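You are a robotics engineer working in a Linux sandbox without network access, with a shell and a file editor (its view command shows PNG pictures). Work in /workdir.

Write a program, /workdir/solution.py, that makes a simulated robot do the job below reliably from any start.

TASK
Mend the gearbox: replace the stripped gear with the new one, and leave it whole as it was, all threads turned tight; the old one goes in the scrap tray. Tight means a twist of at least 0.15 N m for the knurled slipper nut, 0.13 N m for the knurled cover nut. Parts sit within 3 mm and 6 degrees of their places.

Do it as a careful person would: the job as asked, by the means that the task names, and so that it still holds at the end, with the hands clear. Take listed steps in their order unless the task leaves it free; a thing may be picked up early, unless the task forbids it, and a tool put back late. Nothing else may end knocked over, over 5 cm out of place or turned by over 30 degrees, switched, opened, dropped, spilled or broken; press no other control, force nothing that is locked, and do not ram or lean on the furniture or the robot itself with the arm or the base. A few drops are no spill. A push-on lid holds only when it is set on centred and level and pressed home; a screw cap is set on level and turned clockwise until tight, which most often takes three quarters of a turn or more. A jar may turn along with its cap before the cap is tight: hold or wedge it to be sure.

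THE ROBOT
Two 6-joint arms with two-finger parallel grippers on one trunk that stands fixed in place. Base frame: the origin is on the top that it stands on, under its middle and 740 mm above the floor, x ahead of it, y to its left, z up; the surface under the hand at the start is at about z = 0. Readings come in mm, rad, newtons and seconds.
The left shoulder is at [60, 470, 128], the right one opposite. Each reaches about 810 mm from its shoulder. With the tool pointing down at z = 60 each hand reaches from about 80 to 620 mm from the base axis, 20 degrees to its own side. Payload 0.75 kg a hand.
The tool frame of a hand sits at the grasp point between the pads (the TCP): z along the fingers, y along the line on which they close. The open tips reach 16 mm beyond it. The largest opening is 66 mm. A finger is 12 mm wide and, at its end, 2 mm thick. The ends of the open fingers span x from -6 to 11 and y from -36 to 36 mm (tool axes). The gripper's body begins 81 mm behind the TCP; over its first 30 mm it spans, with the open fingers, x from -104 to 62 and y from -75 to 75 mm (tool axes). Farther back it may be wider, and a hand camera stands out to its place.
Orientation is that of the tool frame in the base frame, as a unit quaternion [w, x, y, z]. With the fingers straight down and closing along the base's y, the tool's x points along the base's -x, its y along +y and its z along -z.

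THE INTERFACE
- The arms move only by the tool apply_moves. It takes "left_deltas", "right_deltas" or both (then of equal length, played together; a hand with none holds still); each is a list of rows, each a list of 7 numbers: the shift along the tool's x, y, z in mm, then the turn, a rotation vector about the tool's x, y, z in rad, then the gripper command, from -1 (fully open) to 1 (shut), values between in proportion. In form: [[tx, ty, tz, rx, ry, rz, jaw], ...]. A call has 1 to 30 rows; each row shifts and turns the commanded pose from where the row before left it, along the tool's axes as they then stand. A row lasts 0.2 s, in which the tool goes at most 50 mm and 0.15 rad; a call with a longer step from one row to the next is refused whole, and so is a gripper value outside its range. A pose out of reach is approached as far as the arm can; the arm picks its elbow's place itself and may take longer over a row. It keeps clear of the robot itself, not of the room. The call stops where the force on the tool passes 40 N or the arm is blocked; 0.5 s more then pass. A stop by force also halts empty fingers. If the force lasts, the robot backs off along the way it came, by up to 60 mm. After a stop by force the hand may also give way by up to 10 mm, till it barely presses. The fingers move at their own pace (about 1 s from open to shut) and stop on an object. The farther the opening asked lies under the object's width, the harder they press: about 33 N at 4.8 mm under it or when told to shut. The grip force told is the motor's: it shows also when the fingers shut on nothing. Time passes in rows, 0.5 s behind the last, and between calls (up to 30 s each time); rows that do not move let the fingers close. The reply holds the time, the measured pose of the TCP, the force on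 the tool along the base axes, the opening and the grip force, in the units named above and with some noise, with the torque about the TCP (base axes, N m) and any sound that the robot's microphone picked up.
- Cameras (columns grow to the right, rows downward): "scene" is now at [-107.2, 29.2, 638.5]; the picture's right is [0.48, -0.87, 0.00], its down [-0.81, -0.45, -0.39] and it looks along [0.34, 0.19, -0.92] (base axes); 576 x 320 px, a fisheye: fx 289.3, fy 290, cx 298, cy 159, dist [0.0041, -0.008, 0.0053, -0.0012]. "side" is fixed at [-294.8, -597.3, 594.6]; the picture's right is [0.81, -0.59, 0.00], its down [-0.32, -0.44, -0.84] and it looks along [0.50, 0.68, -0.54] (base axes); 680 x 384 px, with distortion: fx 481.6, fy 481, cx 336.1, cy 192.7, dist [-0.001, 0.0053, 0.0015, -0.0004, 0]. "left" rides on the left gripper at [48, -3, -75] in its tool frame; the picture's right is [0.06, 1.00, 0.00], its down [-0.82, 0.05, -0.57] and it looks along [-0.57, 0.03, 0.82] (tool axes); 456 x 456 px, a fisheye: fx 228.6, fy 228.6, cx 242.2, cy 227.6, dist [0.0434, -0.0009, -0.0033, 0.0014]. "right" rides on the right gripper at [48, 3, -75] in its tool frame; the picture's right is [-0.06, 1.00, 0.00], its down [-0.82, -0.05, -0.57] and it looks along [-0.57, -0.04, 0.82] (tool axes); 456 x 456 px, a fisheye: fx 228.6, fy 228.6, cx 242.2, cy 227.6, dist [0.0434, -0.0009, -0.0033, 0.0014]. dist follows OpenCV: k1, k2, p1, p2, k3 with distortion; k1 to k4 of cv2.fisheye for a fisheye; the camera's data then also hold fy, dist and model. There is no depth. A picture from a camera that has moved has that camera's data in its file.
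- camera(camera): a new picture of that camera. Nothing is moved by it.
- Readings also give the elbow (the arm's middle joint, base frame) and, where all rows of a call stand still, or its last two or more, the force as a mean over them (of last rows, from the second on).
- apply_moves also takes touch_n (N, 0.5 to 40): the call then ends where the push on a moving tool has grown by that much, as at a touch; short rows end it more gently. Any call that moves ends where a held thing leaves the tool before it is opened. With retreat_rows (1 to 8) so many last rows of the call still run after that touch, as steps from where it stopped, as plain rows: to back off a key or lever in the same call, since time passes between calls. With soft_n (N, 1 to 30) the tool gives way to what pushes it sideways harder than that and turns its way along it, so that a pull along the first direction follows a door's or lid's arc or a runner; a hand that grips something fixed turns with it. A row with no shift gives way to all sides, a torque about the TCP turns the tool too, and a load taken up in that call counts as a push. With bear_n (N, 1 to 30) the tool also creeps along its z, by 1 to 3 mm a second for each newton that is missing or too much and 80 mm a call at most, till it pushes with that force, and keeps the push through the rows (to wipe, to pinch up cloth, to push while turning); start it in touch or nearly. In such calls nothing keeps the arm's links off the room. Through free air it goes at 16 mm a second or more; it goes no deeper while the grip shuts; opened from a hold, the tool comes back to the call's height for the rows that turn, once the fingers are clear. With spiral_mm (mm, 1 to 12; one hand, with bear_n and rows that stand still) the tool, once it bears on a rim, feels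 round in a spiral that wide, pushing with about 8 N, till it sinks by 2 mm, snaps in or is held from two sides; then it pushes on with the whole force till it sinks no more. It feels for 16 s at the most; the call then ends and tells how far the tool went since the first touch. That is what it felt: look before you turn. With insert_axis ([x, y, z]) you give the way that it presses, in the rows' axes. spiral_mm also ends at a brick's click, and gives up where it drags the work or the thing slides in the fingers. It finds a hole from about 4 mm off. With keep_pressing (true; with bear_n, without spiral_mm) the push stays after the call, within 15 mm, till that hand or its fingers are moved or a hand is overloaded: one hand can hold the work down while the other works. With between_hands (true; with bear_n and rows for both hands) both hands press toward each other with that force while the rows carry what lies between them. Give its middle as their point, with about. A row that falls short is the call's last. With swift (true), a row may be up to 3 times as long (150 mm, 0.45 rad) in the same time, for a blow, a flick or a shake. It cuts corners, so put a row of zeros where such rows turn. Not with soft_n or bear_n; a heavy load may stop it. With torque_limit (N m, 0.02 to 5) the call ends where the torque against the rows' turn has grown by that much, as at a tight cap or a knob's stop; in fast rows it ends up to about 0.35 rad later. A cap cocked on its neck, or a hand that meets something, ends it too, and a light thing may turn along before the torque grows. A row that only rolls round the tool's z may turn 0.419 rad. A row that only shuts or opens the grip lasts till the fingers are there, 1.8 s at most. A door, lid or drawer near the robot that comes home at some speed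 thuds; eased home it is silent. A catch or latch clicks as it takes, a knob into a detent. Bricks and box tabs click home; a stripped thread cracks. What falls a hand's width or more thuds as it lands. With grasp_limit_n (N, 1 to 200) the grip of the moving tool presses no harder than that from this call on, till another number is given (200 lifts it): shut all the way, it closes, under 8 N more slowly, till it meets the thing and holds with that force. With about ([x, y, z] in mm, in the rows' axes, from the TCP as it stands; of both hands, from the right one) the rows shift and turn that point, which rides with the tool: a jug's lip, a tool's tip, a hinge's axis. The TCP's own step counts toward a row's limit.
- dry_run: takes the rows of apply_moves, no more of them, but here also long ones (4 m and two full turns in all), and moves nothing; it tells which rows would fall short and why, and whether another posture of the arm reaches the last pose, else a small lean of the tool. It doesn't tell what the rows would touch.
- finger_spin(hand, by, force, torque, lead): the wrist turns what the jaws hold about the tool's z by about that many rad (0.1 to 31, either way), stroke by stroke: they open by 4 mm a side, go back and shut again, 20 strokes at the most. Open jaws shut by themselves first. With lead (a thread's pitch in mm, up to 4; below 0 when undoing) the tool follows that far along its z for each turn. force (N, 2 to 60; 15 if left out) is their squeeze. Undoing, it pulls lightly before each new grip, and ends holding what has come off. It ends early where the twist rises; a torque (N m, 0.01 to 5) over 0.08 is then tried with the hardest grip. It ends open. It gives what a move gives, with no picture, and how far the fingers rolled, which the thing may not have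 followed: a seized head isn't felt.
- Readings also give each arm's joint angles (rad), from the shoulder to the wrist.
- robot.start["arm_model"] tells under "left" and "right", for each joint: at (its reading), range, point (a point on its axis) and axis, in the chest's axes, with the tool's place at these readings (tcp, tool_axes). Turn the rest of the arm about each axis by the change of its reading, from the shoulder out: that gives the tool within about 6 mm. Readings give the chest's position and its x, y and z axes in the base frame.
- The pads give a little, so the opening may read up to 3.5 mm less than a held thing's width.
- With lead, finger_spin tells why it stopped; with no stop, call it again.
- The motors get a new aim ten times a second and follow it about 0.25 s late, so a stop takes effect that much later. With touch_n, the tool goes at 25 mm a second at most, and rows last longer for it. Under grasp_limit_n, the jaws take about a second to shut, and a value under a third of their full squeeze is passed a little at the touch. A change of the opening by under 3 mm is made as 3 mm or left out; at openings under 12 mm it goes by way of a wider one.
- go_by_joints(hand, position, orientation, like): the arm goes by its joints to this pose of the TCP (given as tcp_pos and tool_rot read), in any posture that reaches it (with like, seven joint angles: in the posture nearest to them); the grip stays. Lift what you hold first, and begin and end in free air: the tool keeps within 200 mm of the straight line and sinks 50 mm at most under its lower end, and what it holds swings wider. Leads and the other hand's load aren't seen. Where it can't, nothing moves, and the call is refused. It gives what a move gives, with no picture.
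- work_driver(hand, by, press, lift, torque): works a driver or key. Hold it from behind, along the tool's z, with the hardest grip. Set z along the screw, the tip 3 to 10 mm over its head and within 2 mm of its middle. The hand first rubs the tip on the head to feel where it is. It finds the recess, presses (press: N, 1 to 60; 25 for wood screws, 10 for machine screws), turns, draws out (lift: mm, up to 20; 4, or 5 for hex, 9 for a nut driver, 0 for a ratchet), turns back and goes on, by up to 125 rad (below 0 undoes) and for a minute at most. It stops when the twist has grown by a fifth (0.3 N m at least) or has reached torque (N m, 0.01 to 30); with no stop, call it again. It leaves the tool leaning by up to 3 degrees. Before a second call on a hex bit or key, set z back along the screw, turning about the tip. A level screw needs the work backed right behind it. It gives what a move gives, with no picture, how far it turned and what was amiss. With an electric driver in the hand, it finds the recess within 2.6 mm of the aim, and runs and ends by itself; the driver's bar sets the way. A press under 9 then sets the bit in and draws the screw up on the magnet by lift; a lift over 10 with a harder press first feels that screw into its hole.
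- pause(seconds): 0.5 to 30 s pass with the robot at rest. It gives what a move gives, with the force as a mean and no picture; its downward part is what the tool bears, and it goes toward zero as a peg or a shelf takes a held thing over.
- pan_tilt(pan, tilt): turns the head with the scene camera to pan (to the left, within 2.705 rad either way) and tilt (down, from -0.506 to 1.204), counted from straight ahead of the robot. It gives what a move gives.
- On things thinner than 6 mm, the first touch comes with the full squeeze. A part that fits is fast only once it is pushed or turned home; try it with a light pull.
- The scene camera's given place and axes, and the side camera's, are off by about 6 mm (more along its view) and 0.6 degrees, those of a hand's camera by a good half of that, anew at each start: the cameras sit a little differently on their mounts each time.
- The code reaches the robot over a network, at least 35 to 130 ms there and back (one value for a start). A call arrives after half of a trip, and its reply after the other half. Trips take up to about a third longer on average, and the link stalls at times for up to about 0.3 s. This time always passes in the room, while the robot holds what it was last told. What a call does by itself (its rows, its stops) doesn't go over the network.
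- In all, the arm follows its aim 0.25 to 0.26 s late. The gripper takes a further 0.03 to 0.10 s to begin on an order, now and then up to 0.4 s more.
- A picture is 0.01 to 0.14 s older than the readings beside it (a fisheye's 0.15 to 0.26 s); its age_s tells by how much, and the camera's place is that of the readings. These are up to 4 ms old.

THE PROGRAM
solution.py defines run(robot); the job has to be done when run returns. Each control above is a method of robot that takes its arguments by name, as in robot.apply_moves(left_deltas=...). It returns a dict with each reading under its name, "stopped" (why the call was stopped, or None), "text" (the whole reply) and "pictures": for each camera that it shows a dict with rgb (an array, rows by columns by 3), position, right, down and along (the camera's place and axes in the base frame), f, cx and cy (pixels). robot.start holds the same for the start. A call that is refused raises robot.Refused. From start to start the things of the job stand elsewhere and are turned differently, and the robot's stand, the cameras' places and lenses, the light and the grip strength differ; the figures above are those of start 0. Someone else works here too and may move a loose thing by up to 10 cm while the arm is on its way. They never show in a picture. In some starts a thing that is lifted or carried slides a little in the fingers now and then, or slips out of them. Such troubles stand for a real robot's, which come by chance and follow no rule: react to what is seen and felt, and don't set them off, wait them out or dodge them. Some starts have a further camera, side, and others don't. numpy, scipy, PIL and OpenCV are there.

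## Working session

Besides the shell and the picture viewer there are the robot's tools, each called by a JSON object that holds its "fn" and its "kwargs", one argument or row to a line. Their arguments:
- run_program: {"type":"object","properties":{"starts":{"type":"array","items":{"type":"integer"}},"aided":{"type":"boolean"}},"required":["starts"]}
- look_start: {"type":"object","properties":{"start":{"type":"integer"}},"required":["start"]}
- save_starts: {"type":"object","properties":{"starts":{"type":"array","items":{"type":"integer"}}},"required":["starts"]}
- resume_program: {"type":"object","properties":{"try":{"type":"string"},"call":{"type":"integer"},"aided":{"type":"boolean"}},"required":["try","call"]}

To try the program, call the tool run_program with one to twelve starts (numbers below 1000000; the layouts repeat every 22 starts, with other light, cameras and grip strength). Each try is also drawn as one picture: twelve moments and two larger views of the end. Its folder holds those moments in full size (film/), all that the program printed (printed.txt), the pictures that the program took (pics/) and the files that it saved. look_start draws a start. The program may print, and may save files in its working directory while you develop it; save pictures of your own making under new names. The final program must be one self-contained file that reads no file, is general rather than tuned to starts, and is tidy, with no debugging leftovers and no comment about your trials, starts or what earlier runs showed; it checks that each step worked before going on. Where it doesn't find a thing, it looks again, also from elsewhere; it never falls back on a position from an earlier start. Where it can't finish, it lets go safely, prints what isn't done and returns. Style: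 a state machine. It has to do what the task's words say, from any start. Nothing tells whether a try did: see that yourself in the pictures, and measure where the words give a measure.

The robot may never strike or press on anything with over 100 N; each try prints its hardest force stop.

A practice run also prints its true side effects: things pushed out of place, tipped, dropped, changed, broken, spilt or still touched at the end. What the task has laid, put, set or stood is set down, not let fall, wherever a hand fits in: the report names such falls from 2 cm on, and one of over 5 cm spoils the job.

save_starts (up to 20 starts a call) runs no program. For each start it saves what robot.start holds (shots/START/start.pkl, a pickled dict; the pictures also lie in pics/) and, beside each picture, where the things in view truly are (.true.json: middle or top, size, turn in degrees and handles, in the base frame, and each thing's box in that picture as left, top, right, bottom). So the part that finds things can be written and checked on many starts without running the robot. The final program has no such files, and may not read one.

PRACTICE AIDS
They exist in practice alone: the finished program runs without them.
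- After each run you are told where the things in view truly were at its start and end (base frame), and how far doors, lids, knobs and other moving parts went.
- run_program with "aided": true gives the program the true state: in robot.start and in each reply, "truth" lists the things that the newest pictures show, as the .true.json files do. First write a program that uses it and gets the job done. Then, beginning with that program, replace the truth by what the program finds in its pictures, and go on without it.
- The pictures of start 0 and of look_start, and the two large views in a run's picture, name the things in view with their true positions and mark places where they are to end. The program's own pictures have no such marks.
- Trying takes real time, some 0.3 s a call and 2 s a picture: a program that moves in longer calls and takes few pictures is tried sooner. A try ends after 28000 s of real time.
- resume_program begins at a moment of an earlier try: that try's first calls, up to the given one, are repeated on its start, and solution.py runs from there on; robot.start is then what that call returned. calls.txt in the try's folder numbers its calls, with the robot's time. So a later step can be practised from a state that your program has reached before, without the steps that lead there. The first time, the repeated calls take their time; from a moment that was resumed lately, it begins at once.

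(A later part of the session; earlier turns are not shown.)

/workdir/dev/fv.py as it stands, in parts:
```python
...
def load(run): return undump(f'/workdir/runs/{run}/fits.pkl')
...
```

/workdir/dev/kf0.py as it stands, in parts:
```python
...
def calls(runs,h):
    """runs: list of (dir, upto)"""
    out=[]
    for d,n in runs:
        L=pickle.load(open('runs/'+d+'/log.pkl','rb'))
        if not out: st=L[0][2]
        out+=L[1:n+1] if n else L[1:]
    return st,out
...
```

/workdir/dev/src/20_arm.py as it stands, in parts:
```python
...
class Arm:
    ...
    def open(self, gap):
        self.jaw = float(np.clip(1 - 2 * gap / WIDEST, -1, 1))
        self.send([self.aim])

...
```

```bash
cd /workdir/dev; cat > /tmp/q.py <<'E'
import pickle, numpy as np
for run in ('034_start21', '034_start10', '034_start13'):
    c = pickle.load(open(f'/workdir/runs/{run}/calls.pkl','rb'))
    for i, (n, k, r) in enumerate(c):
        if r.get('stopped'):
            side = 'left' if 'left_deltas' in k else 'right'; d = np.array(k[side + '_deltas']); row = int(r['stopped'].split()[3])
            p = c[i-1][2]
            print(run, i + 1, 'row', row, 'of', len(d), 'rz/row %.3f' % d[:, 5].max() if d[:,5].sum() > 0 else 'rz/row %.3f' % d[:, 5].min(), 'turned %.2f' % d[:row, 5].sum(), 'gap', p.get(side + '_finger_gap'), '->', r[side + '_finger_gap'], r[side + '_finger_force'], r[side + '_force'], r[side + '_torque'])
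E
python /tmp/q.py; grep -B7 '!!' ../runs/034_start21/log.txt | cut -c1-120 | head -40
```

```text
034_start21 181 row 21 of 30 rz/row 0.061 turned 1.24 gap 18.4 -> 0.0 24.6 [-1.1, -2.4, -2.1] [0.22, -0.08, -0.02]
034_start21 313 row 30 of 30 rz/row 0.060 turned 1.77 gap 18.8 -> 0.0 24.9 [0.0, -1.5, 0.1] [0.2, -0.03, 0.01]
034_start21 507 row 16 of 19 rz/row 0.136 turned 2.00 gap 18.8 -> 0.0 21.9 [-1.0, -0.9, 1.0] [0.23, -0.07, -0.03]
034_start21 652 row 4 of 8 rz/row 0.059 turned 0.24 gap 8.0 -> 0.0 25.2 [-0.5, -0.1, 0.0] [0.14, -0.08, 0.03]
034_start21 784 row 5 of 8 rz/row 0.059 turned 0.24 gap 8.4 -> 0.0 24.7 [0.2, -1.3, 0.2] [0.19, -0.1, -0.01]
034_start10 271 row 9 of 19 rz/row 0.142 turned 1.21 gap 17.9 -> 0.0 19.9 [-1.0, -1.0, -1.3] [0.1, 0.04, -0.04]
034_start10 407 row 18 of 30 rz/row 0.059 turned 1.06 gap 18.5 -> 0.0 20.8 [-0.6, -0.7, -0.6] [0.1, 0.0, -0.01]
034_start10 527 row 20 of 30 rz/row 0.063 turned 1.18 gap 18.5 -> 0.0 21.2 [-1.6, -1.1, -1.4] [0.1, 0.04, -0.04]
034_start10 654 row 8 of 8 rz/row 0.059 turned 0.23 gap 10.7 -> 0.0 19.0 [-0.5, -0.9, -0.3] [-0.02, 0.07, 0.0]
034_start10 757 row 1 of 1 rz/row 0.040 turned 0.04 gap None -> 0.0 21.1 [-0.4, -2.1, -1.3] [0.11, 0.02, 0.02]
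034_start13 290 row 7 of 12 rz/row 0.124 turned 0.86 gap 18.3 -> 0.0 17.5 [-2.0, -5.0, -2.7] [0.22, -0.06, 0.02]
034_start13 543 row 8 of 12 rz/row 0.124 turned 0.99 gap 18.6 -> 0.0 17.1 [-5.5, -9.4, -3.2] [0.24, -0.06, 0.03]
034_start13 794 row 8 of 16 rz/row 0.129 turned 1.03 gap 18.6 -> 0.0 17.6 [-1.1, 0.9, -0.1] [-0.19, -0.04, -0.05]
034_start13 1034 row 10 of 16 rz/row 0.129 turned 1.29 gap 18.6 -> 0.0 17.1 [-4.0, 4.1, -1.2] [-0.2, -0.05, 0.01]
034_start13 1269 row 10 of 15 rz/row 0.123 turned 1.23 gap 18.6 -> 0.0 17.0 [0.2, -0.9, 1.8] [-0.15, -0.01, -0.02]
 149 EXP 24 tw [0.23 0.14 0.14] defl 0.030 0.023 gap 18.8 31.4 yaw 20 [0.4, 3.4, -0.3]
 152     box 69/91 69/91 [0.3 0.1 -0.2] z-0.0 T[206, 8] y-52 t0 
 158     grasp miss [-0.4 -0.1 0.6 0.1 0.0 0.1] gap 18.4 31.8
 163     box 85/98 [-0.2 -0.4 0.1] z-0.2 T[206, 8] y-52 t0 
 170     grasp miss [-0.0 -0.3 -0.4 0.0 0.2 0.0] gap 18.4 32.1
 176     box 85/98 [-0.0 -0.2 -0.2] z-0.1 T[206, 8] y-52 t0 
 180     grasp miss [-0.2 -0.2 0.8 -0.0 0.1 0.0] gap 18.4 32.1
 181   !! 181 apply_moves stopped in row 21 (right hand): the held thing left the tool; the commanded pose is now the me
--
 288 EXP 24 tw [ 0.    0.01 -0.02] defl 0.001 0.001 gap 16.0 32.1 yaw 27 [3.7, 0.7, 0.8]
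 291     box 74/92 [-0.0 0.1 -0.5] z-0.0 T[204, 7] y-53 t0 
 294     grasp miss [0.3 -0.1 0.3 0.3 -0.1 0.2] gap 18.8 31.8
 299     box 81/98 [0.0 -0.5 0.3] z-0.2 T[205, 7] y-53 t0 
 303     grasp miss [0.1 -0.1 -0.5 -0.2 -0.1 -0.0] gap 18.8 32.1
 309     box 84/99 [-0.3 -0.2 0.1] z-0.2 T[204, 6] y-54 t0 
 312     grasp miss [0.4 0.1 -0.2 0.2 -0.2 0.0] gap 18.8 31.5
 313   !! 313 apply_moves stopped in row 30 (right hand): the held thing left the tool; the commanded pose is now the me
--
 476     grasp miss [-0.6 -0.1 -0.2 -0.2 -0.0 0.1] gap 18.8 31.7
 481     box 82/94 [-0.7 -1.3 -0.4] z-0.2 T[210, 1] y-54 t0 
 488     grasp miss [0.2 -0.1 0.2 0.0 0.1 0.1] gap 18.8 32.2
 493     box 73/97 73/97 [-0.3 -0.7 -0.4] z-0.2 T[210, 0] y-55 t0 
 497     grasp miss [-0.5 -0.3 0.4 -0.0 0.1 -0.1] gap 18.8 32.1
 502     box 84/99 [0.1 0.3 -0.0] z-0.1 T[210, 0] y-55 t0 
 506     grasp miss [0.0 -0.1 -0.3 -0.1 -0.1 -0.2] gap 18.8 32.2
 507   !! 507 apply_moves stopped in row 16 (right hand): the held thing left the tool; the commanded pose is now the me
--
 622     grasp miss [0.4 0.0 0.7 0.1 0.1 0.0] gap 18.8 32.4
 627     box 81/101 [0.0 -0.3 0.3] z-0.1 T[213, 2] y-52 t0 
 631     grasp miss [-0.3 -0.3 -0.4 -0.1 0.2 -0.2] gap 18.4 32.0
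 637     box 77/99 77/99 [-0.1 -0.2 -0.1] z-0.2 T[213, 2] y-53 t0 
 640     grasp miss [0.0 0.2 0.3 0.1 0.1 0.2] gap 18.4 32.0
 646     box 82/98 [-0.4 -0.6 -0.4] z-0.1 T[212, 1] y-53 t0 
 650     grasp miss [0.6 0.4 0.3 -0.1 -0.0 0.1] gap 18.4 31.8
 652   !! 652 apply_moves stopped in row 4 (right hand): the held thing left the tool; the commanded pose is now the mea
--
 759 EXP 24 tw [0.17 0.11 0.03] defl 0.017 0.009 gap 18.4 32.1 yaw 39 [-2.7, -2.0, -1.2]
 762     box 71/93 71/93 [0.4 0.2 -0.3] z-0.0 T[216, 3] y-50 t0 
 765     grasp miss [0.9 0.2 0.7 0.0 -0.1 0.2] gap 18.8 32.0
 770     box 73/95 73/95 [-0.7 -1.3 -0.4] z-0.1 T[216, 2] y-51 t0 
```

```bash
cd /workdir/dev; ls -la . src; wc -l src/*; cat build.sh
```

```text
.:
total 200
drwxr-xr-x 4 agent agent  4096 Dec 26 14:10 .
drwxr-xr-x 7 agent agent  4096 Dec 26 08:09 ..
-rw-r--r-- 1 agent agent  3355 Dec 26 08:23 ba0.py
-rwxr-xr-x 1 agent agent    96 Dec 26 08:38 build.sh
-rw-r--r-- 1 agent agent  1954 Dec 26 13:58 cal.py
-rw-r--r-- 1 agent agent  1087 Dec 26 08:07 cam.py
-rw-r--r-- 1 agent agent  1992 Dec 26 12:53 devlib.py
-rw-r--r-- 1 agent agent  1938 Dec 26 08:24 em0.py
-rw-r--r-- 1 agent agent   376 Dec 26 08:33 fg0.py
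-rw-r--r-- 1 agent agent  2555 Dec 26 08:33 fg1.py
-rw-r--r-- 1 agent agent  8311 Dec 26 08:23 fit0.py
-rw-r--r-- 1 agent agent   752 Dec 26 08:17 fr1.py
-rw-r--r-- 1 agent agent   930 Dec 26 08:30 fr2.py
-rw-r--r-- 1 agent agent   509 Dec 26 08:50 fr3.py
-rw-r--r-- 1 agent agent  1510 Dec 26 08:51 fr4.py
-rw-r--r-- 1 agent agent   480 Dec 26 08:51 fr5.py
-rw-r--r-- 1 agent agent  1107 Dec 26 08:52 fr6.py
-rw-r--r-- 1 agent agent  1456 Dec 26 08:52 fr7.py
-rw-r--r-- 1 agent agent   420 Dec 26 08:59 fr8.py
-rw-r--r-- 1 agent agent  2365 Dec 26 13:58 fv.py
-rw-r--r-- 1 agent agent  6544 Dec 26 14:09 harness.py
-rw-r--r-- 1 agent agent  3954 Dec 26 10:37 kf0.py
-rw-r--r-- 1 agent agent  1558 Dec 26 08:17 kin.py
-rw-r--r-- 1 agent agent  1588 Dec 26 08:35 lay.py
-rw-r--r-- 1 agent agent   157 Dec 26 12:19 lib.py
-rw-r--r-- 1 agent agent  1968 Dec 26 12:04 m.py
-rw-r--r-- 1 agent agent  1147 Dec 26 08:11 ov1.py
-rw-r--r-- 1 agent agent  1367 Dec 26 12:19 pm0.py
-rw-r--r-- 1 agent agent  2298 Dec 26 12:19 pm1.py
-rw-r--r-- 1 agent agent   943 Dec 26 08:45 rep.py
-rw-r--r-- 1 agent agent  1402 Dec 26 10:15 rep2.py
-rw-r--r-- 1 agent agent  1301 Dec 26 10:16 rep3.py
-rw-r--r-- 1 agent agent  1770 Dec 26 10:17 rep4.py
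-rw-r--r-- 1 agent agent   975 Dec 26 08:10 sheet.py
drwxr-xr-x 2 agent agent  4096 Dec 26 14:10 src
drwxr-xr-x 2 agent agent  4096 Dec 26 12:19 src_old
-rw-r--r-- 1 agent agent  1381 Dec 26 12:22 st0.py
-rw-r--r-- 1 agent agent   553 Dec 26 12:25 t_leaf.py
-rw-r--r-- 1 agent agent  2690 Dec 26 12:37 t_mock.py
-rw-r--r-- 1 agent agent  1537 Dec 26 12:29 t_plan.py
-rw-r--r-- 1 agent agent   797 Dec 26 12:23 t_scene.py
-rw-r--r-- 1 agent agent   803 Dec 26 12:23 t_scene2.py
-rw-r--r-- 1 agent agent 14040 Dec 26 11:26 x1.py
-rw-r--r-- 1 agent agent  1799 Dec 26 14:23 x2.py

src:
total 100
drwxr-xr-x 2 agent agent  4096 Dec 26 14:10 .
drwxr-xr-x 4 agent agent  4096 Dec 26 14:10 ..
-rw-r--r-- 1 agent agent  2816 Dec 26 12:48 10_math.py
-rw-r--r-- 1 agent agent 11871 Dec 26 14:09 20_arm.py
-rw-r--r-- 1 agent agent 18299 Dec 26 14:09 30_vision.py
-rw-r--r-- 1 agent agent  7105 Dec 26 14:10 40_models.py
-rw-r--r-- 1 agent agent  4263 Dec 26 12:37 50_survey.py
-rw-r--r-- 1 agent agent 11950 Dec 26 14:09 60_plan.py
-rw-r--r-- 1 agent agent 25627 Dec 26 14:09 70_job.py
   99 src/10_math.py
  258 src/20_arm.py
  366 src/30_vision.py
  131 src/40_models.py
   85 src/50_survey.py
  222 src/60_plan.py
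  555 src/70_job.py
 1716 total
#!/bin/bash
# build.sh extra files...
cd /workdir/dev; cat src/*.py "$@" > /workdir/solution.py
```

```bash
cd /workdir/dev; cat src/70_job.py
```

```text
# ---------------------------------------------------------------- the job

HEAD_POSES = [(0, 1.1), (0.45, 1.1), (-0.45, 1.1), (0, 0.85)]
SIDE_VIEWS = [(150, 0.6, 0), (110, -0.9, 0)]        # height, yaw toward the arm's own side, lean
GEARBOX_VIEWS = [(200, -1.2, 0), (175, 0, 0.25), (175, 1.2, 0), (175, 2.3, 0), (168, 0.5, -0.25), (168, -0.6, 0)]
WORK_HEIGHT = 100.0     # the gearbox is fitted about a point this high, where its place matters
RUNNING_GRIP = 20
FIRM_TWIST = 0.25
MOST_FAILURES, MOST_STEPS = 4, 200


class Job:
    """The state machine. Each state is a method that gives the name of the next."""

    def __init__(self, robot):
        self.robot = robot
        self.arms = [Arm(robot, side) for side in ('left', 'right')]
        self.parts = make_parts()
        self.old_gear, self.new_gear = self.parts[-2:]
        self.new_gear.where = 'lost'
        self.bench = Bench(self.arms, self.parts)
        self.scene_bias = None      # what the scene camera's places are off by
        self.arm = self.part = self.goal = self.trouble = None
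        self.failures = Counter()

    def run(self, state='survey'):
        for _ in range(MOST_STEPS):
            if state is None:
                return
            try:
                state = getattr(self, state)()
            except (Trouble, self.robot.Refused) as trouble:
                step = state.replace('_', ' '), self.part and self.part.name
                print(f'{step[0]} ({step[1] or "all"}): {trouble}')
                self.trouble = trouble
                self.failures[step] += 1
                state = 'give_up' if self.failures[step] > MOST_FAILURES else 'recover'
        self.give_up()

    # -- moving about

    def use(self, arm):
        """Work with this arm; the other gets out of its way."""
        if self.arm not in (None, arm):
            self.travel(self.arm.rest)
        self.arm = arm
        return arm

    def held_part(self):
        return next((part for part in self.parts if part.where == 'held'), None)

    def travel(self, target):
        part = self.held_part()
        height = TRAVEL_HEIGHT if part is None else max(TRAVEL_HEIGHT, part.clear + part.pinch[0] + 3)
        self.arm.follow(self.bench.route(self.arm, target, height, part))

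    def rise(self, by):
        """Straight up and slowly, from where the hand may be touching something."""
        self.arm.move(self.arm.at_height(self.arm.pose.p[2] + by), step=5, free=False)

    # -- looking

    def in_the_way(self, but=None):
        """What may hide a thing from the hand's camera."""
        things = self.bench.mounted(but) + [(FITTINGS, self.bench.places['gearbox'])] + self.bench.tall()
        part = self.held_part()
        return things + ([(part.model, self.arm.pose * part.held)] if part not in (None, but) else [])

    def overview(self):
        """The large things as the scene camera sees them, from the first head pose that shows them all."""
        models = {**THINGS, 'gearbox': self.bench.gearbox_model()}
        for pan, tilt in HEAD_POSES:
            self.robot.pan_tilt(pan=pan, tilt=tilt)
            time.sleep(0.3)
            try:
                return find_things(Shot(self.robot.camera(camera='scene')['pictures']['scene']), models)
            except Trouble as trouble:
                self.trouble = trouble
        raise self.trouble

    def sight_gearbox(self, shot, part=None):
        """Note where the gearbox stands, by its case and by the part on it that is to be gripped."""
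        box = self.bench.places['gearbox']
        on_it = placed(part.model, part.x, part.seat + part.rise) if part and not part.askew else []
        guesses = turns(Pose.upright(*box.p[:2], WORK_HEIGHT, box.yaw), 8, 2)
        fit = locate(shot, placed(CASE + on_it, 0, -WORK_HEIGHT), guesses, 20,
                     [4, 4, 0.3, 0.3 * DEG, 0.3 * DEG, 2 * DEG], self.in_the_way(on_it and part))
        if fit.share < 0.4 or fit.good < 15:
            raise Moved('the gearbox is not where it was')
        self.bench.places['gearbox'] = Pose.upright(*(fit.pose.p - UP * WORK_HEIGHT), fit.pose.yaw)

    def sight_tray(self, shot):
        fit = locate(shot, TRAY, turns(self.bench.places['tray'], 6, 2), 20,
                     [5, 5, 1, 0.3 * DEG, 0.3 * DEG, 3 * DEG], self.in_the_way())
        if fit.share < 0.5 or fit.good < 15:
            raise Moved('the tray is not where it was')
        self.bench.places['tray'] = Pose.upright(*fit.pose.p[:2], 0, fit.pose.yaw)

    def match_loose(self, shot, part, guess, shift):
        """The fit of a part that stands within the shift of a pose, or None."""
        others = self.in_the_way() + [(CASE, self.bench.places['gearbox'])]
        spread = [4, 4, part.radius ** 2 / 1000, 0.002, 0.002, 0.002 if part.round else 0.06]
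        fit = locate(shot, part.model, turns(guess, 0 if part.round else 9, 3), shift, spread, others)
        return fit if part.shows_in(fit, 0.55) else None

    def sight_loose(self, part, shift):
        fit = self.match_loose(self.arm.look(), part, part.pose, shift)
        if fit is None:
            part.where = 'lost'
            raise Trouble('it is not where it was')
        part.pose = Pose.upright(*fit.pose.p[:2], part.pose.p[2], fit.pose.yaw)

    def sight_held(self, shot, part):
        """Note how the part sits in the fingers now. One that has tipped or slid down is askew."""
        self.check_grip(part)
        hand = self.arm.pose
        guesses, spread = [hand * part.held], [2, 2, 0.1, 0.02, 0.02, 0.002]
        if not part.round:
            guesses = [turned for swing in angles(15, 2.5)
                       for turned in turns(hand * Pose(R=rot((0, swing, 0))) * part.held, 6, 2)]
            spread = [2, 2, 1, 0.04, 0.04, 0.04]
        fit = locate(shot, part.model, guesses, 4, spread)
        if fit.share < 0.45:
            part.askew = True
            return
        seen = hand.inv() * part.levelled(fit.pose)
        if part.round and self.goal == 'gearbox' and (seen.p - part.held.p)[0] > 0.8:
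            self.failures['slide', part.name] += 1
            part.askew |= self.failures['slide', part.name] < 3
        part.held, part.askew = seen, part.askew or fit.pose.tilt > 5 * DEG

    def seen_rise(self, shot, part):
        """How far over its seat the part shows on the gearbox, or None if it doesn't."""
        others, spread = self.in_the_way(part), [0.7, 0.7, 2, 0.01, 0.01, 0.01]
        fits = [Fit(shot, part.model, self.bench.mount(part, part.seat + rise), spread, others, (3, 2, 2))
                for rise in (0, 3, 6, 10)]
        fit = max(fits, key=lambda fit: fit.good - fit.count / 2)
        return fit.pose.p[2] - self.bench.mount(part, part.seat).p[2] if part.shows_in(fit, 0.55) else None

    # -- gripping

    def check_grip(self, part):
        if abs(self.arm.gap - part.width) > 3.5:
            raise Trouble(f'the fingers are {self.arm.gap:.0f} mm apart on it')

    def grasp(self, part, target, force=FULL_GRIP):
        """Lower the open fingers round the part and shut them."""
        arm, hover = self.arm, max(0, 3 - part.pinch[0])
        arm.move(target.shifted(UP * hover), step=5)
        arm.centre(target.shifted(UP * hover), 0.9, 6)
        if part.pinch[0] <= 0 and part.where == 'loose':
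            self.feel_down()
            part.pose.p[2] += arm.pose.p[2] - target.p[2]
        elif hover:
            arm.move(arm.pose.shifted(UP * (target.p[2] - arm.pose.p[2])), step=2, free=False)
        arm.shut(force)
        self.check_grip(part)

    def feel_down(self):
        """Lower the hand until it, or what it holds, rests on something."""
        for _ in range(4):
            if self.arm.press(5) < 1.2:
                return

    def take_hold(self, part, at):
        part.held, part.where = self.arm.pose.inv() * at, 'held'

    def on_mount(self, part, grip, turn=0.0):
        """The fingertips' pose on the mounted part."""
        return part.grasp(self.bench.mount(part), self.bench.places['gearbox'].yaw + grip.yaw + turn, grip.lean)

    def approach(self, part, grip, turn=0.0):
        """Bring the open fingers just over the mounted part, by sight."""
        arm = self.use(grip.arm)
        arm.open(part.opening)
        self.travel(self.on_mount(part, grip, turn).shifted(UP * (part.clear - part.seat - part.rise)))
        self.sight_gearbox(arm.look(), part)
        arm.move(self.on_mount(part, grip, turn).shifted(UP * 12), step=8)
        self.sight_gearbox(arm.look(), part)

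    def lift_off(self, part):
        """Draw the held part up until it is clear of the gearbox."""
        self.rise(part.clear - self.foot(part))
        self.sight_held(self.arm.look(), part)

    def foot(self, part):
        """The height of the held part's foot over the table."""
        return (self.arm.pose * part.held).p[2] - self.bench.places['gearbox'].p[2]

    def comes_off(self, part):
        """Pull lightly at the nut in the fingers: does it follow?"""
        free = self.arm.press(-7) < -2.3
        self.check_grip(part)
        return free

    def turn_nut(self, part, angle, step=0.27, **options):
        """Turn the gripped nut, following its thread. Gives the angle made."""
        lead = part.thread.pitch / (2 * np.pi)
        rise = np.clip(part.rise + lead * angle, 0, part.free_rise) - np.clip(part.rise, 0, part.free_rise)
        made = self.arm.turn(angle, self.bench.mount(part).p, step, rise, **options)
        part.rise = np.clip(part.rise + lead * made, 0, part.free_rise)
        return made

    def grip_anew(self, part, grip, turn, force):
        """Let go of the nut, turn the hand to the start of the next stroke and grip again."""
        arm = self.arm
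        arm.open(part.opening)
        arm.turn(arm.turn_to(self.on_mount(part, grip, turn)), self.bench.mount(part).p, 0.38, free=True)
        self.sight_gearbox(arm.look(), part)
        self.grasp(part, self.on_mount(part, grip, turn), force)

    def pass_gate(self, part, gate):
        """Try the held part at the gate's offsets until it sinks through."""
        arm, grip = self.arm, part.grip
        for x, y, twist in gate.offsets:
            box = self.bench.places['gearbox']
            if gate.loose:
                above = self.bench.mount(part, gate.z + 3) * Pose.upright(x, y, 0, twist)
                target = part.carried(above, box.yaw + grip.yaw)
                arm.move(target, step=4)
                arm.centre(target, 0.6, 6)
            else:
                self.slide(part, gate.z + 3)
                arm.turn(twist, self.bench.mount(part).p, 0.02)
            for _ in range(2):
                arm.press(min(7, self.foot(part) - part.seat - part.rise + 3))
            self.check_grip(part)
            if self.foot(part) < gate.z - gate.sink:
                return
            self.rise(gate.z + 4 - self.foot(part))
        part.askew = True
        raise Trouble('it does not go on')

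    def slide(self, part, z):
        """Lower the held part along the shaft in stages, so that a snag is noticed early."""
        for _ in range(6):
            before = self.foot(part)
            by = min(14, before - z)
            if by < 2:
                return
            self.arm.move(self.arm.pose.shifted(-UP * by), step=4, free=False)
            if by > 6 and before - self.foot(part) < by / 3:
                part.askew = True
                raise Trouble('it sticks on the shaft')

    # -- the states

    def survey(self):
        """Find the large things, and calibrate each arm and its camera against them."""
        bench = self.bench
        for arm in self.arms:
            arm.move(arm.at_height(290), arm.at_height(290, Pose([arm.pose.p[0], *arm.rest.p[1:]], arm.rest.R)),
                     arm.rest)
        self.arm = None
        rough = self.overview()
        bench.places = dict(rough)
        survey = Survey(self.arms, {name: rough[name] for name in THINGS}, THINGS)
        for arm in self.arms:
            self.use(arm)
            fingers = []
            for gap in (30, WIDEST):
                arm.open(gap)
                fingers.append((arm.look(), arm.gap))
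            arm.mount = fit_fingers(fingers, arm.mount)
            own = max(('board', 'tray'), key=lambda name: arm.sign * rough[name].p[1])
            seen = 0
            for name, views in ((own, SIDE_VIEWS), ('gearbox', GEARBOX_VIEWS)):
                for z, yaw, lean in views:
                    self.travel(bench.viewpoint(arm, bench.places[name].p, z, arm.sign * yaw, lean))
                    seen += survey.add(arm, arm.look())
                    bench.places.update(survey.places)
            if seen < 5:
                raise Trouble(f'the {arm.side} camera shows too little')
        survey.refine()
        if survey.refine() > 0.6:
            raise Trouble('the views do not agree')
        self.scene_bias = np.mean([survey.places[name].p - rough[name].p for name in THINGS], 0)
        bench.places.update(survey.places, leaflet=rough['leaflet'].shifted(self.scene_bias))
        self.new_gear.pose = bench.places['board'].shifted(UP * BOARD_TOP)
        return 'decide'

    def look_round(self):
        """See with the scene camera where the large things stand now."""
        self.travel(self.arm.rest)
        for name, pose in self.overview().items():
            pose, known = pose.shifted(self.scene_bias), self.bench.places[name]
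            if length(pose.p - known.p) > 10 or abs(np.sin(pose.yaw - known.yaw)) > 0.1:
                self.bench.places[name] = pose
        return 'decide'

    def decide(self):
        """Choose the part that is next, where it has to go, and the step that brings it on."""
        old = self.old_gear
        missing = [part for part in self.parts[::-1] if part is not old
                   and (part.where != 'mounted' or part.askew or part.thread and not part.tight)]
        if old.where == 'mounted':
            part = self.held_part() or next(part for part in self.parts if part.where == 'mounted')
            self.goal = 'tray' if part is old else 'table'
        elif old.where != 'loose' or not self.bench.in_tray(old.pose):
            part, self.goal = old, 'tray'
        elif missing:
            part, self.goal = missing[0], 'gearbox'
        else:
            self.part = None
            return 'inspect'
        lost = [part for part in self.parts if part.where == 'lost']
        self.part = part = lost[0] if lost and part.where != 'held' else part
        if part.where == 'lost':
            return 'find'
        if part.where == 'loose':
            return 'pick_up'
        if part.where == 'held':
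            return 'put_on' if self.goal == 'gearbox' and not (part.onward or part.askew) else 'set_down'
        if self.goal == 'gearbox' and not part.askew:
            return 'screw_on'
        return 'unscrew' if part.thread else 'take_off'

    def unscrew(self):
        part = self.part
        part.grip, part.onward = self.bench.plan(part, 'table', self.arm)
        part.tight, grip = False, part.grip
        self.approach(part, grip, -grip.span)
        self.grasp(part, self.on_mount(part, grip, -grip.span))
        turned = self.turn_nut(part, grip.span)
        while part.rise < part.free_rise / 2 or not self.comes_off(part):
            if turned > 2 * np.pi * (part.thread.turns + 3):
                raise Trouble('it does not come off')
            self.grip_anew(part, grip, -grip.span, FULL_GRIP if turned < 3 else RUNNING_GRIP)
            turned += self.turn_nut(part, grip.span)
        self.arm.shut()
        part.held, part.where = part.grasp(Pose(), 0, grip.lean).inv(), 'held'
        self.lift_off(part)
        return 'decide'

    def take_off(self):
        part = self.part
        part.grip, part.onward = self.bench.plan(part, 'tray' if self.goal == 'tray' else 'table', self.arm)
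        self.approach(part, part.grip)
        self.grasp(part, self.on_mount(part, part.grip))
        self.take_hold(part, self.bench.mount(part))
        self.lift_off(part)
        return 'decide'

    def set_down(self):
        """Lay the held part in the tray or on a free spot of the table."""
        part, arm, bench, grip = self.part, self.arm, self.bench, self.part.grip
        scrap = self.goal == 'tray' and not part.onward
        spot = bench.in_the_tray() if scrap else bench.free_spot(part, [grip, part.onward or grip])
        yaw = spot and bench.table_yaw(part, spot, grip)
        if yaw is None:
            part.onward = None if part.onward else grip
            raise Trouble('there is no room for it')
        self.travel(part.carried(spot.shifted(UP * (130 if scrap else 25)), yaw))
        shot = arm.look()
        self.sight_held(shot, part)
        if scrap:
            self.sight_tray(shot)
            spot = bench.in_the_tray()
            arm.move(part.carried(spot.shifted(UP * 45), yaw))
        arm.move(part.carried(spot.shifted(UP * (11 if part.askew else 6)), yaw), step=6)
        self.feel_down()
        at = arm.pose * part.held
        if at.p[2] > spot.p[2] + 7 and not part.askew:
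            bench.shunned.append(spot)
            raise Trouble('something lies under it')
        arm.open(part.opening)
        part.where, part.pose, part.askew = 'loose', Pose.upright(*at.p[:2], spot.p[2], at.yaw), False
        self.rise(28)
        self.sight_loose(part, 9)
        return 'decide'

    def find(self):
        """Look for a lost part on the gearbox and round the place where it was last, from several sides."""
        part, bench, last = self.part, self.bench, self.part.pose.p
        arms = sorted(self.arms, key=lambda arm: length(last - arm.shoulder))
        for arm, yaw in product(arms, (0, 1.6, -1.6)):
            self.use(arm).open(WIDEST)
            back = rot(UP * (arm.bearing(last) + yaw))[:, 0] * 45
            self.travel(bench.viewpoint(arm, last - back, 150, yaw))
            shot = arm.look()
            if length((last - bench.mount(part).p)[:2]) < 15:
                self.sight_gearbox(shot)
                rise = self.seen_rise(shot, part)
                if rise is not None:
                    part.where, part.askew = 'mounted', rise > 2 and not part.thread
                    part.rise = part.free_rise if part.thread else rise * part.askew
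                    return 'decide'
            fits = [self.match_loose(shot, part, guess, 3) for guess in self.candidates(shot, part, last)]
            fits = [fit for fit in fits if fit and fit.share > 0.62 and not bench.taken(fit.pose.p)]
            if fits:
                pose = max(fits, key=lambda fit: fit.good).pose
                part.where, part.askew = 'loose', False
                part.pose = Pose.upright(*pose.p[:2], bench.support(pose.p)[1], pose.yaw)
                return 'decide'
        raise Moved('it is nowhere to be seen')

    def candidates(self, shot, part, near):
        """Poses round a point at which the picture has edges like the part's."""
        guesses = [Pose.upright(x, y, self.bench.support((x, y))[1])
                   for x, y in near[:2] + np.mgrid[-120:121:40, -120:121:40].reshape(2, -1).T]
        if not part.round:
            guesses = [turned for guess in guesses for turned in turns(guess, 180, 10)]
        found = search(shot, part.model, guesses, 20, 2.5, self.in_the_way(), count=10)
        return [Pose([*pose.p[:2], self.bench.support(pose.p)[1]], pose.R) for pose in found]

    def pick_up(self):
        part = self.part
        part.grip, part.onward = self.bench.plan(part, self.goal, self.arm)
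        arm, lean = self.use(part.grip.arm), part.grip.lean
        yaw = self.bench.table_yaw(part, part.pose, part.grip)

        def target():
            return part.grasp(part.pose, yaw if part.round else part.pose.yaw + part.grip.yaw, lean)
        arm.open(part.opening)
        self.travel(target().shifted(UP * 45))
        self.sight_loose(part, 12)
        arm.move(target().shifted(UP * 14), step=7)
        self.sight_loose(part, 3)
        self.grasp(part, target())
        self.take_hold(part, part.pose)
        self.rise(22)
        self.sight_held(arm.look(), part)
        return 'decide'

    def put_on(self):
        part, arm, bench, grip = self.part, self.arm, self.bench, self.part.grip

        def above(z):
            return part.carried(bench.mount(part, z), bench.places['gearbox'].yaw + grip.yaw)
        part.rise = part.free_rise
        self.travel(above(part.clear))
        for z in (None, part.gates[0].z + 9):
            if z:
                arm.move(above(z), step=5)
            shot = arm.look()
            self.sight_held(shot, part)
            self.sight_gearbox(shot)
            if part.askew:
                raise Trouble('it sits askew in the fingers')
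        for gate in part.gates:
            self.pass_gate(part, gate)
        if part.thread:
            self.turn_nut(part, -grip.span)
        else:
            self.slide(part, part.seat + 3)
            for _ in range(2):
                arm.press(min(7, self.foot(part) - part.seat + 3))
            if self.foot(part) > part.seat + 3:
                part.askew = True
                raise Trouble('it does not go down to its seat')
        part.where = 'mounted'
        if part.thread:
            return 'screw_on'
        arm.open(part.opening)
        self.rise(part.pinch[1] + 10)
        shot = arm.look()
        self.sight_gearbox(shot)
        self.check_seated(shot, part)
        return 'decide'

    def check_seated(self, shot, part):
        rise = self.seen_rise(shot, part)
        if rise is not None and rise > 3.5:
            part.askew, part.rise = True, rise
            raise Trouble(f'it sits {rise:.0f} mm too high')

    def screw_on(self):
        """Run the nut down with a light grip, and tighten it with the full one."""
        part = self.part
        if self.arm.jaw < 1:
            part.grip = self.bench.plan(part, 'table', self.arm)[0]
            self.approach(part, part.grip)
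        grip, arm, turned = part.grip, self.arm, 0.0
        while not part.tight:
            if turned > 2 * np.pi * (part.thread.turns + 3):
                part.askew = True
                raise Trouble('it does not get tight')
            self.grip_anew(part, grip, 0, RUNNING_GRIP)
            turned -= self.turn_nut(part, -grip.span, torque_limit=0.08)
            if arm.stalled or turned > 2 * np.pi * (part.thread.turns + 0.5):
                part.tight = self.tighten(part) > part.thread.tight + 0.03
                turned += 1
        arm.open(part.opening)
        part.rise = 0.0
        self.rise(20)
        shot = arm.look()
        self.sight_gearbox(shot)
        self.check_seated(shot, part)
        return 'decide'

    def tighten(self, part):
        """Turn the nut on in small steps till it is firm or the fingers slip. Gives the greatest twist."""
        best, turned = 0.0, 0.0
        while best < FIRM_TWIST and turned < 1.2:
            self.grip_anew(part, part.grip, 0, FULL_GRIP)
            twists = [0.0, 0.0]
            for _ in range(int(part.grip.span / 0.11)):
                turned -= self.turn_nut(part, -0.11, 0.04)
                twists.append(self.arm.twist)
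                best = max(best, np.mean(twists[-3:]))
                if best >= FIRM_TWIST or turned >= 1.2:
                    break
        return best

    def inspect(self):
        """See that the old gear still lies in the tray."""
        self.part, bench = self.old_gear, self.bench
        arm = self.use(min(self.arms, key=lambda arm: length(self.part.pose.p - arm.shoulder)))
        arm.open(WIDEST)
        self.travel(bench.viewpoint(arm, self.part.pose.p, 90))
        self.sight_tray(arm.look())
        self.sight_loose(self.part, 12)
        return 'finish' if bench.in_tray(self.part.pose) else 'decide'

    def finish(self):
        self.travel(self.arm.rest)
        print('The gear is replaced, both nuts are tight and the old gear lies in the scrap tray.')

    def recover(self):
        """Get the hand clear after a failed step, and note whether it still has its part."""
        arm, part = self.arm, self.held_part()
        if self.scene_bias is None:
            return 'survey'
        if part:
            arm.shut()
            if abs(arm.gap - part.width) > 3.5:
                part.where, part.pose = 'lost', arm.pose * part.held
        if self.held_part():
            self.rise(max(0, part.clear - self.foot(part)))
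        else:
            arm.open(self.part.opening if self.part else WIDEST)
            self.rise(max(0, TRAVEL_HEIGHT - arm.pose.p[2]))
        return 'look_round' if isinstance(self.trouble, Moved) else 'decide'

    def give_up(self):
        """Lay down what is held, take the hands away and tell what is left."""
        steps = [self.recover, lambda: self.held_part() and self.set_down(), lambda: self.travel(self.arm.rest)]
        self.part, self.goal = self.held_part() or self.part, 'table'
        for step in steps if self.scene_bias is not None else []:
            try:
                step()
            except (Trouble, self.robot.Refused) as trouble:
                print(trouble)
        old = self.old_gear
        if old.where != 'loose' or not self.bench.in_tray(old.pose):
            print('Not done: the stripped gear is not in the scrap tray.')
        for part in self.parts:
            if part is not old and (part.where != 'mounted' or part.askew or part.thread and not part.tight):
                print(f'Not done: the {part.name} is not {"tight" if part.thread else "in place"}.')


def run(robot):
    Job(robot).run()
```

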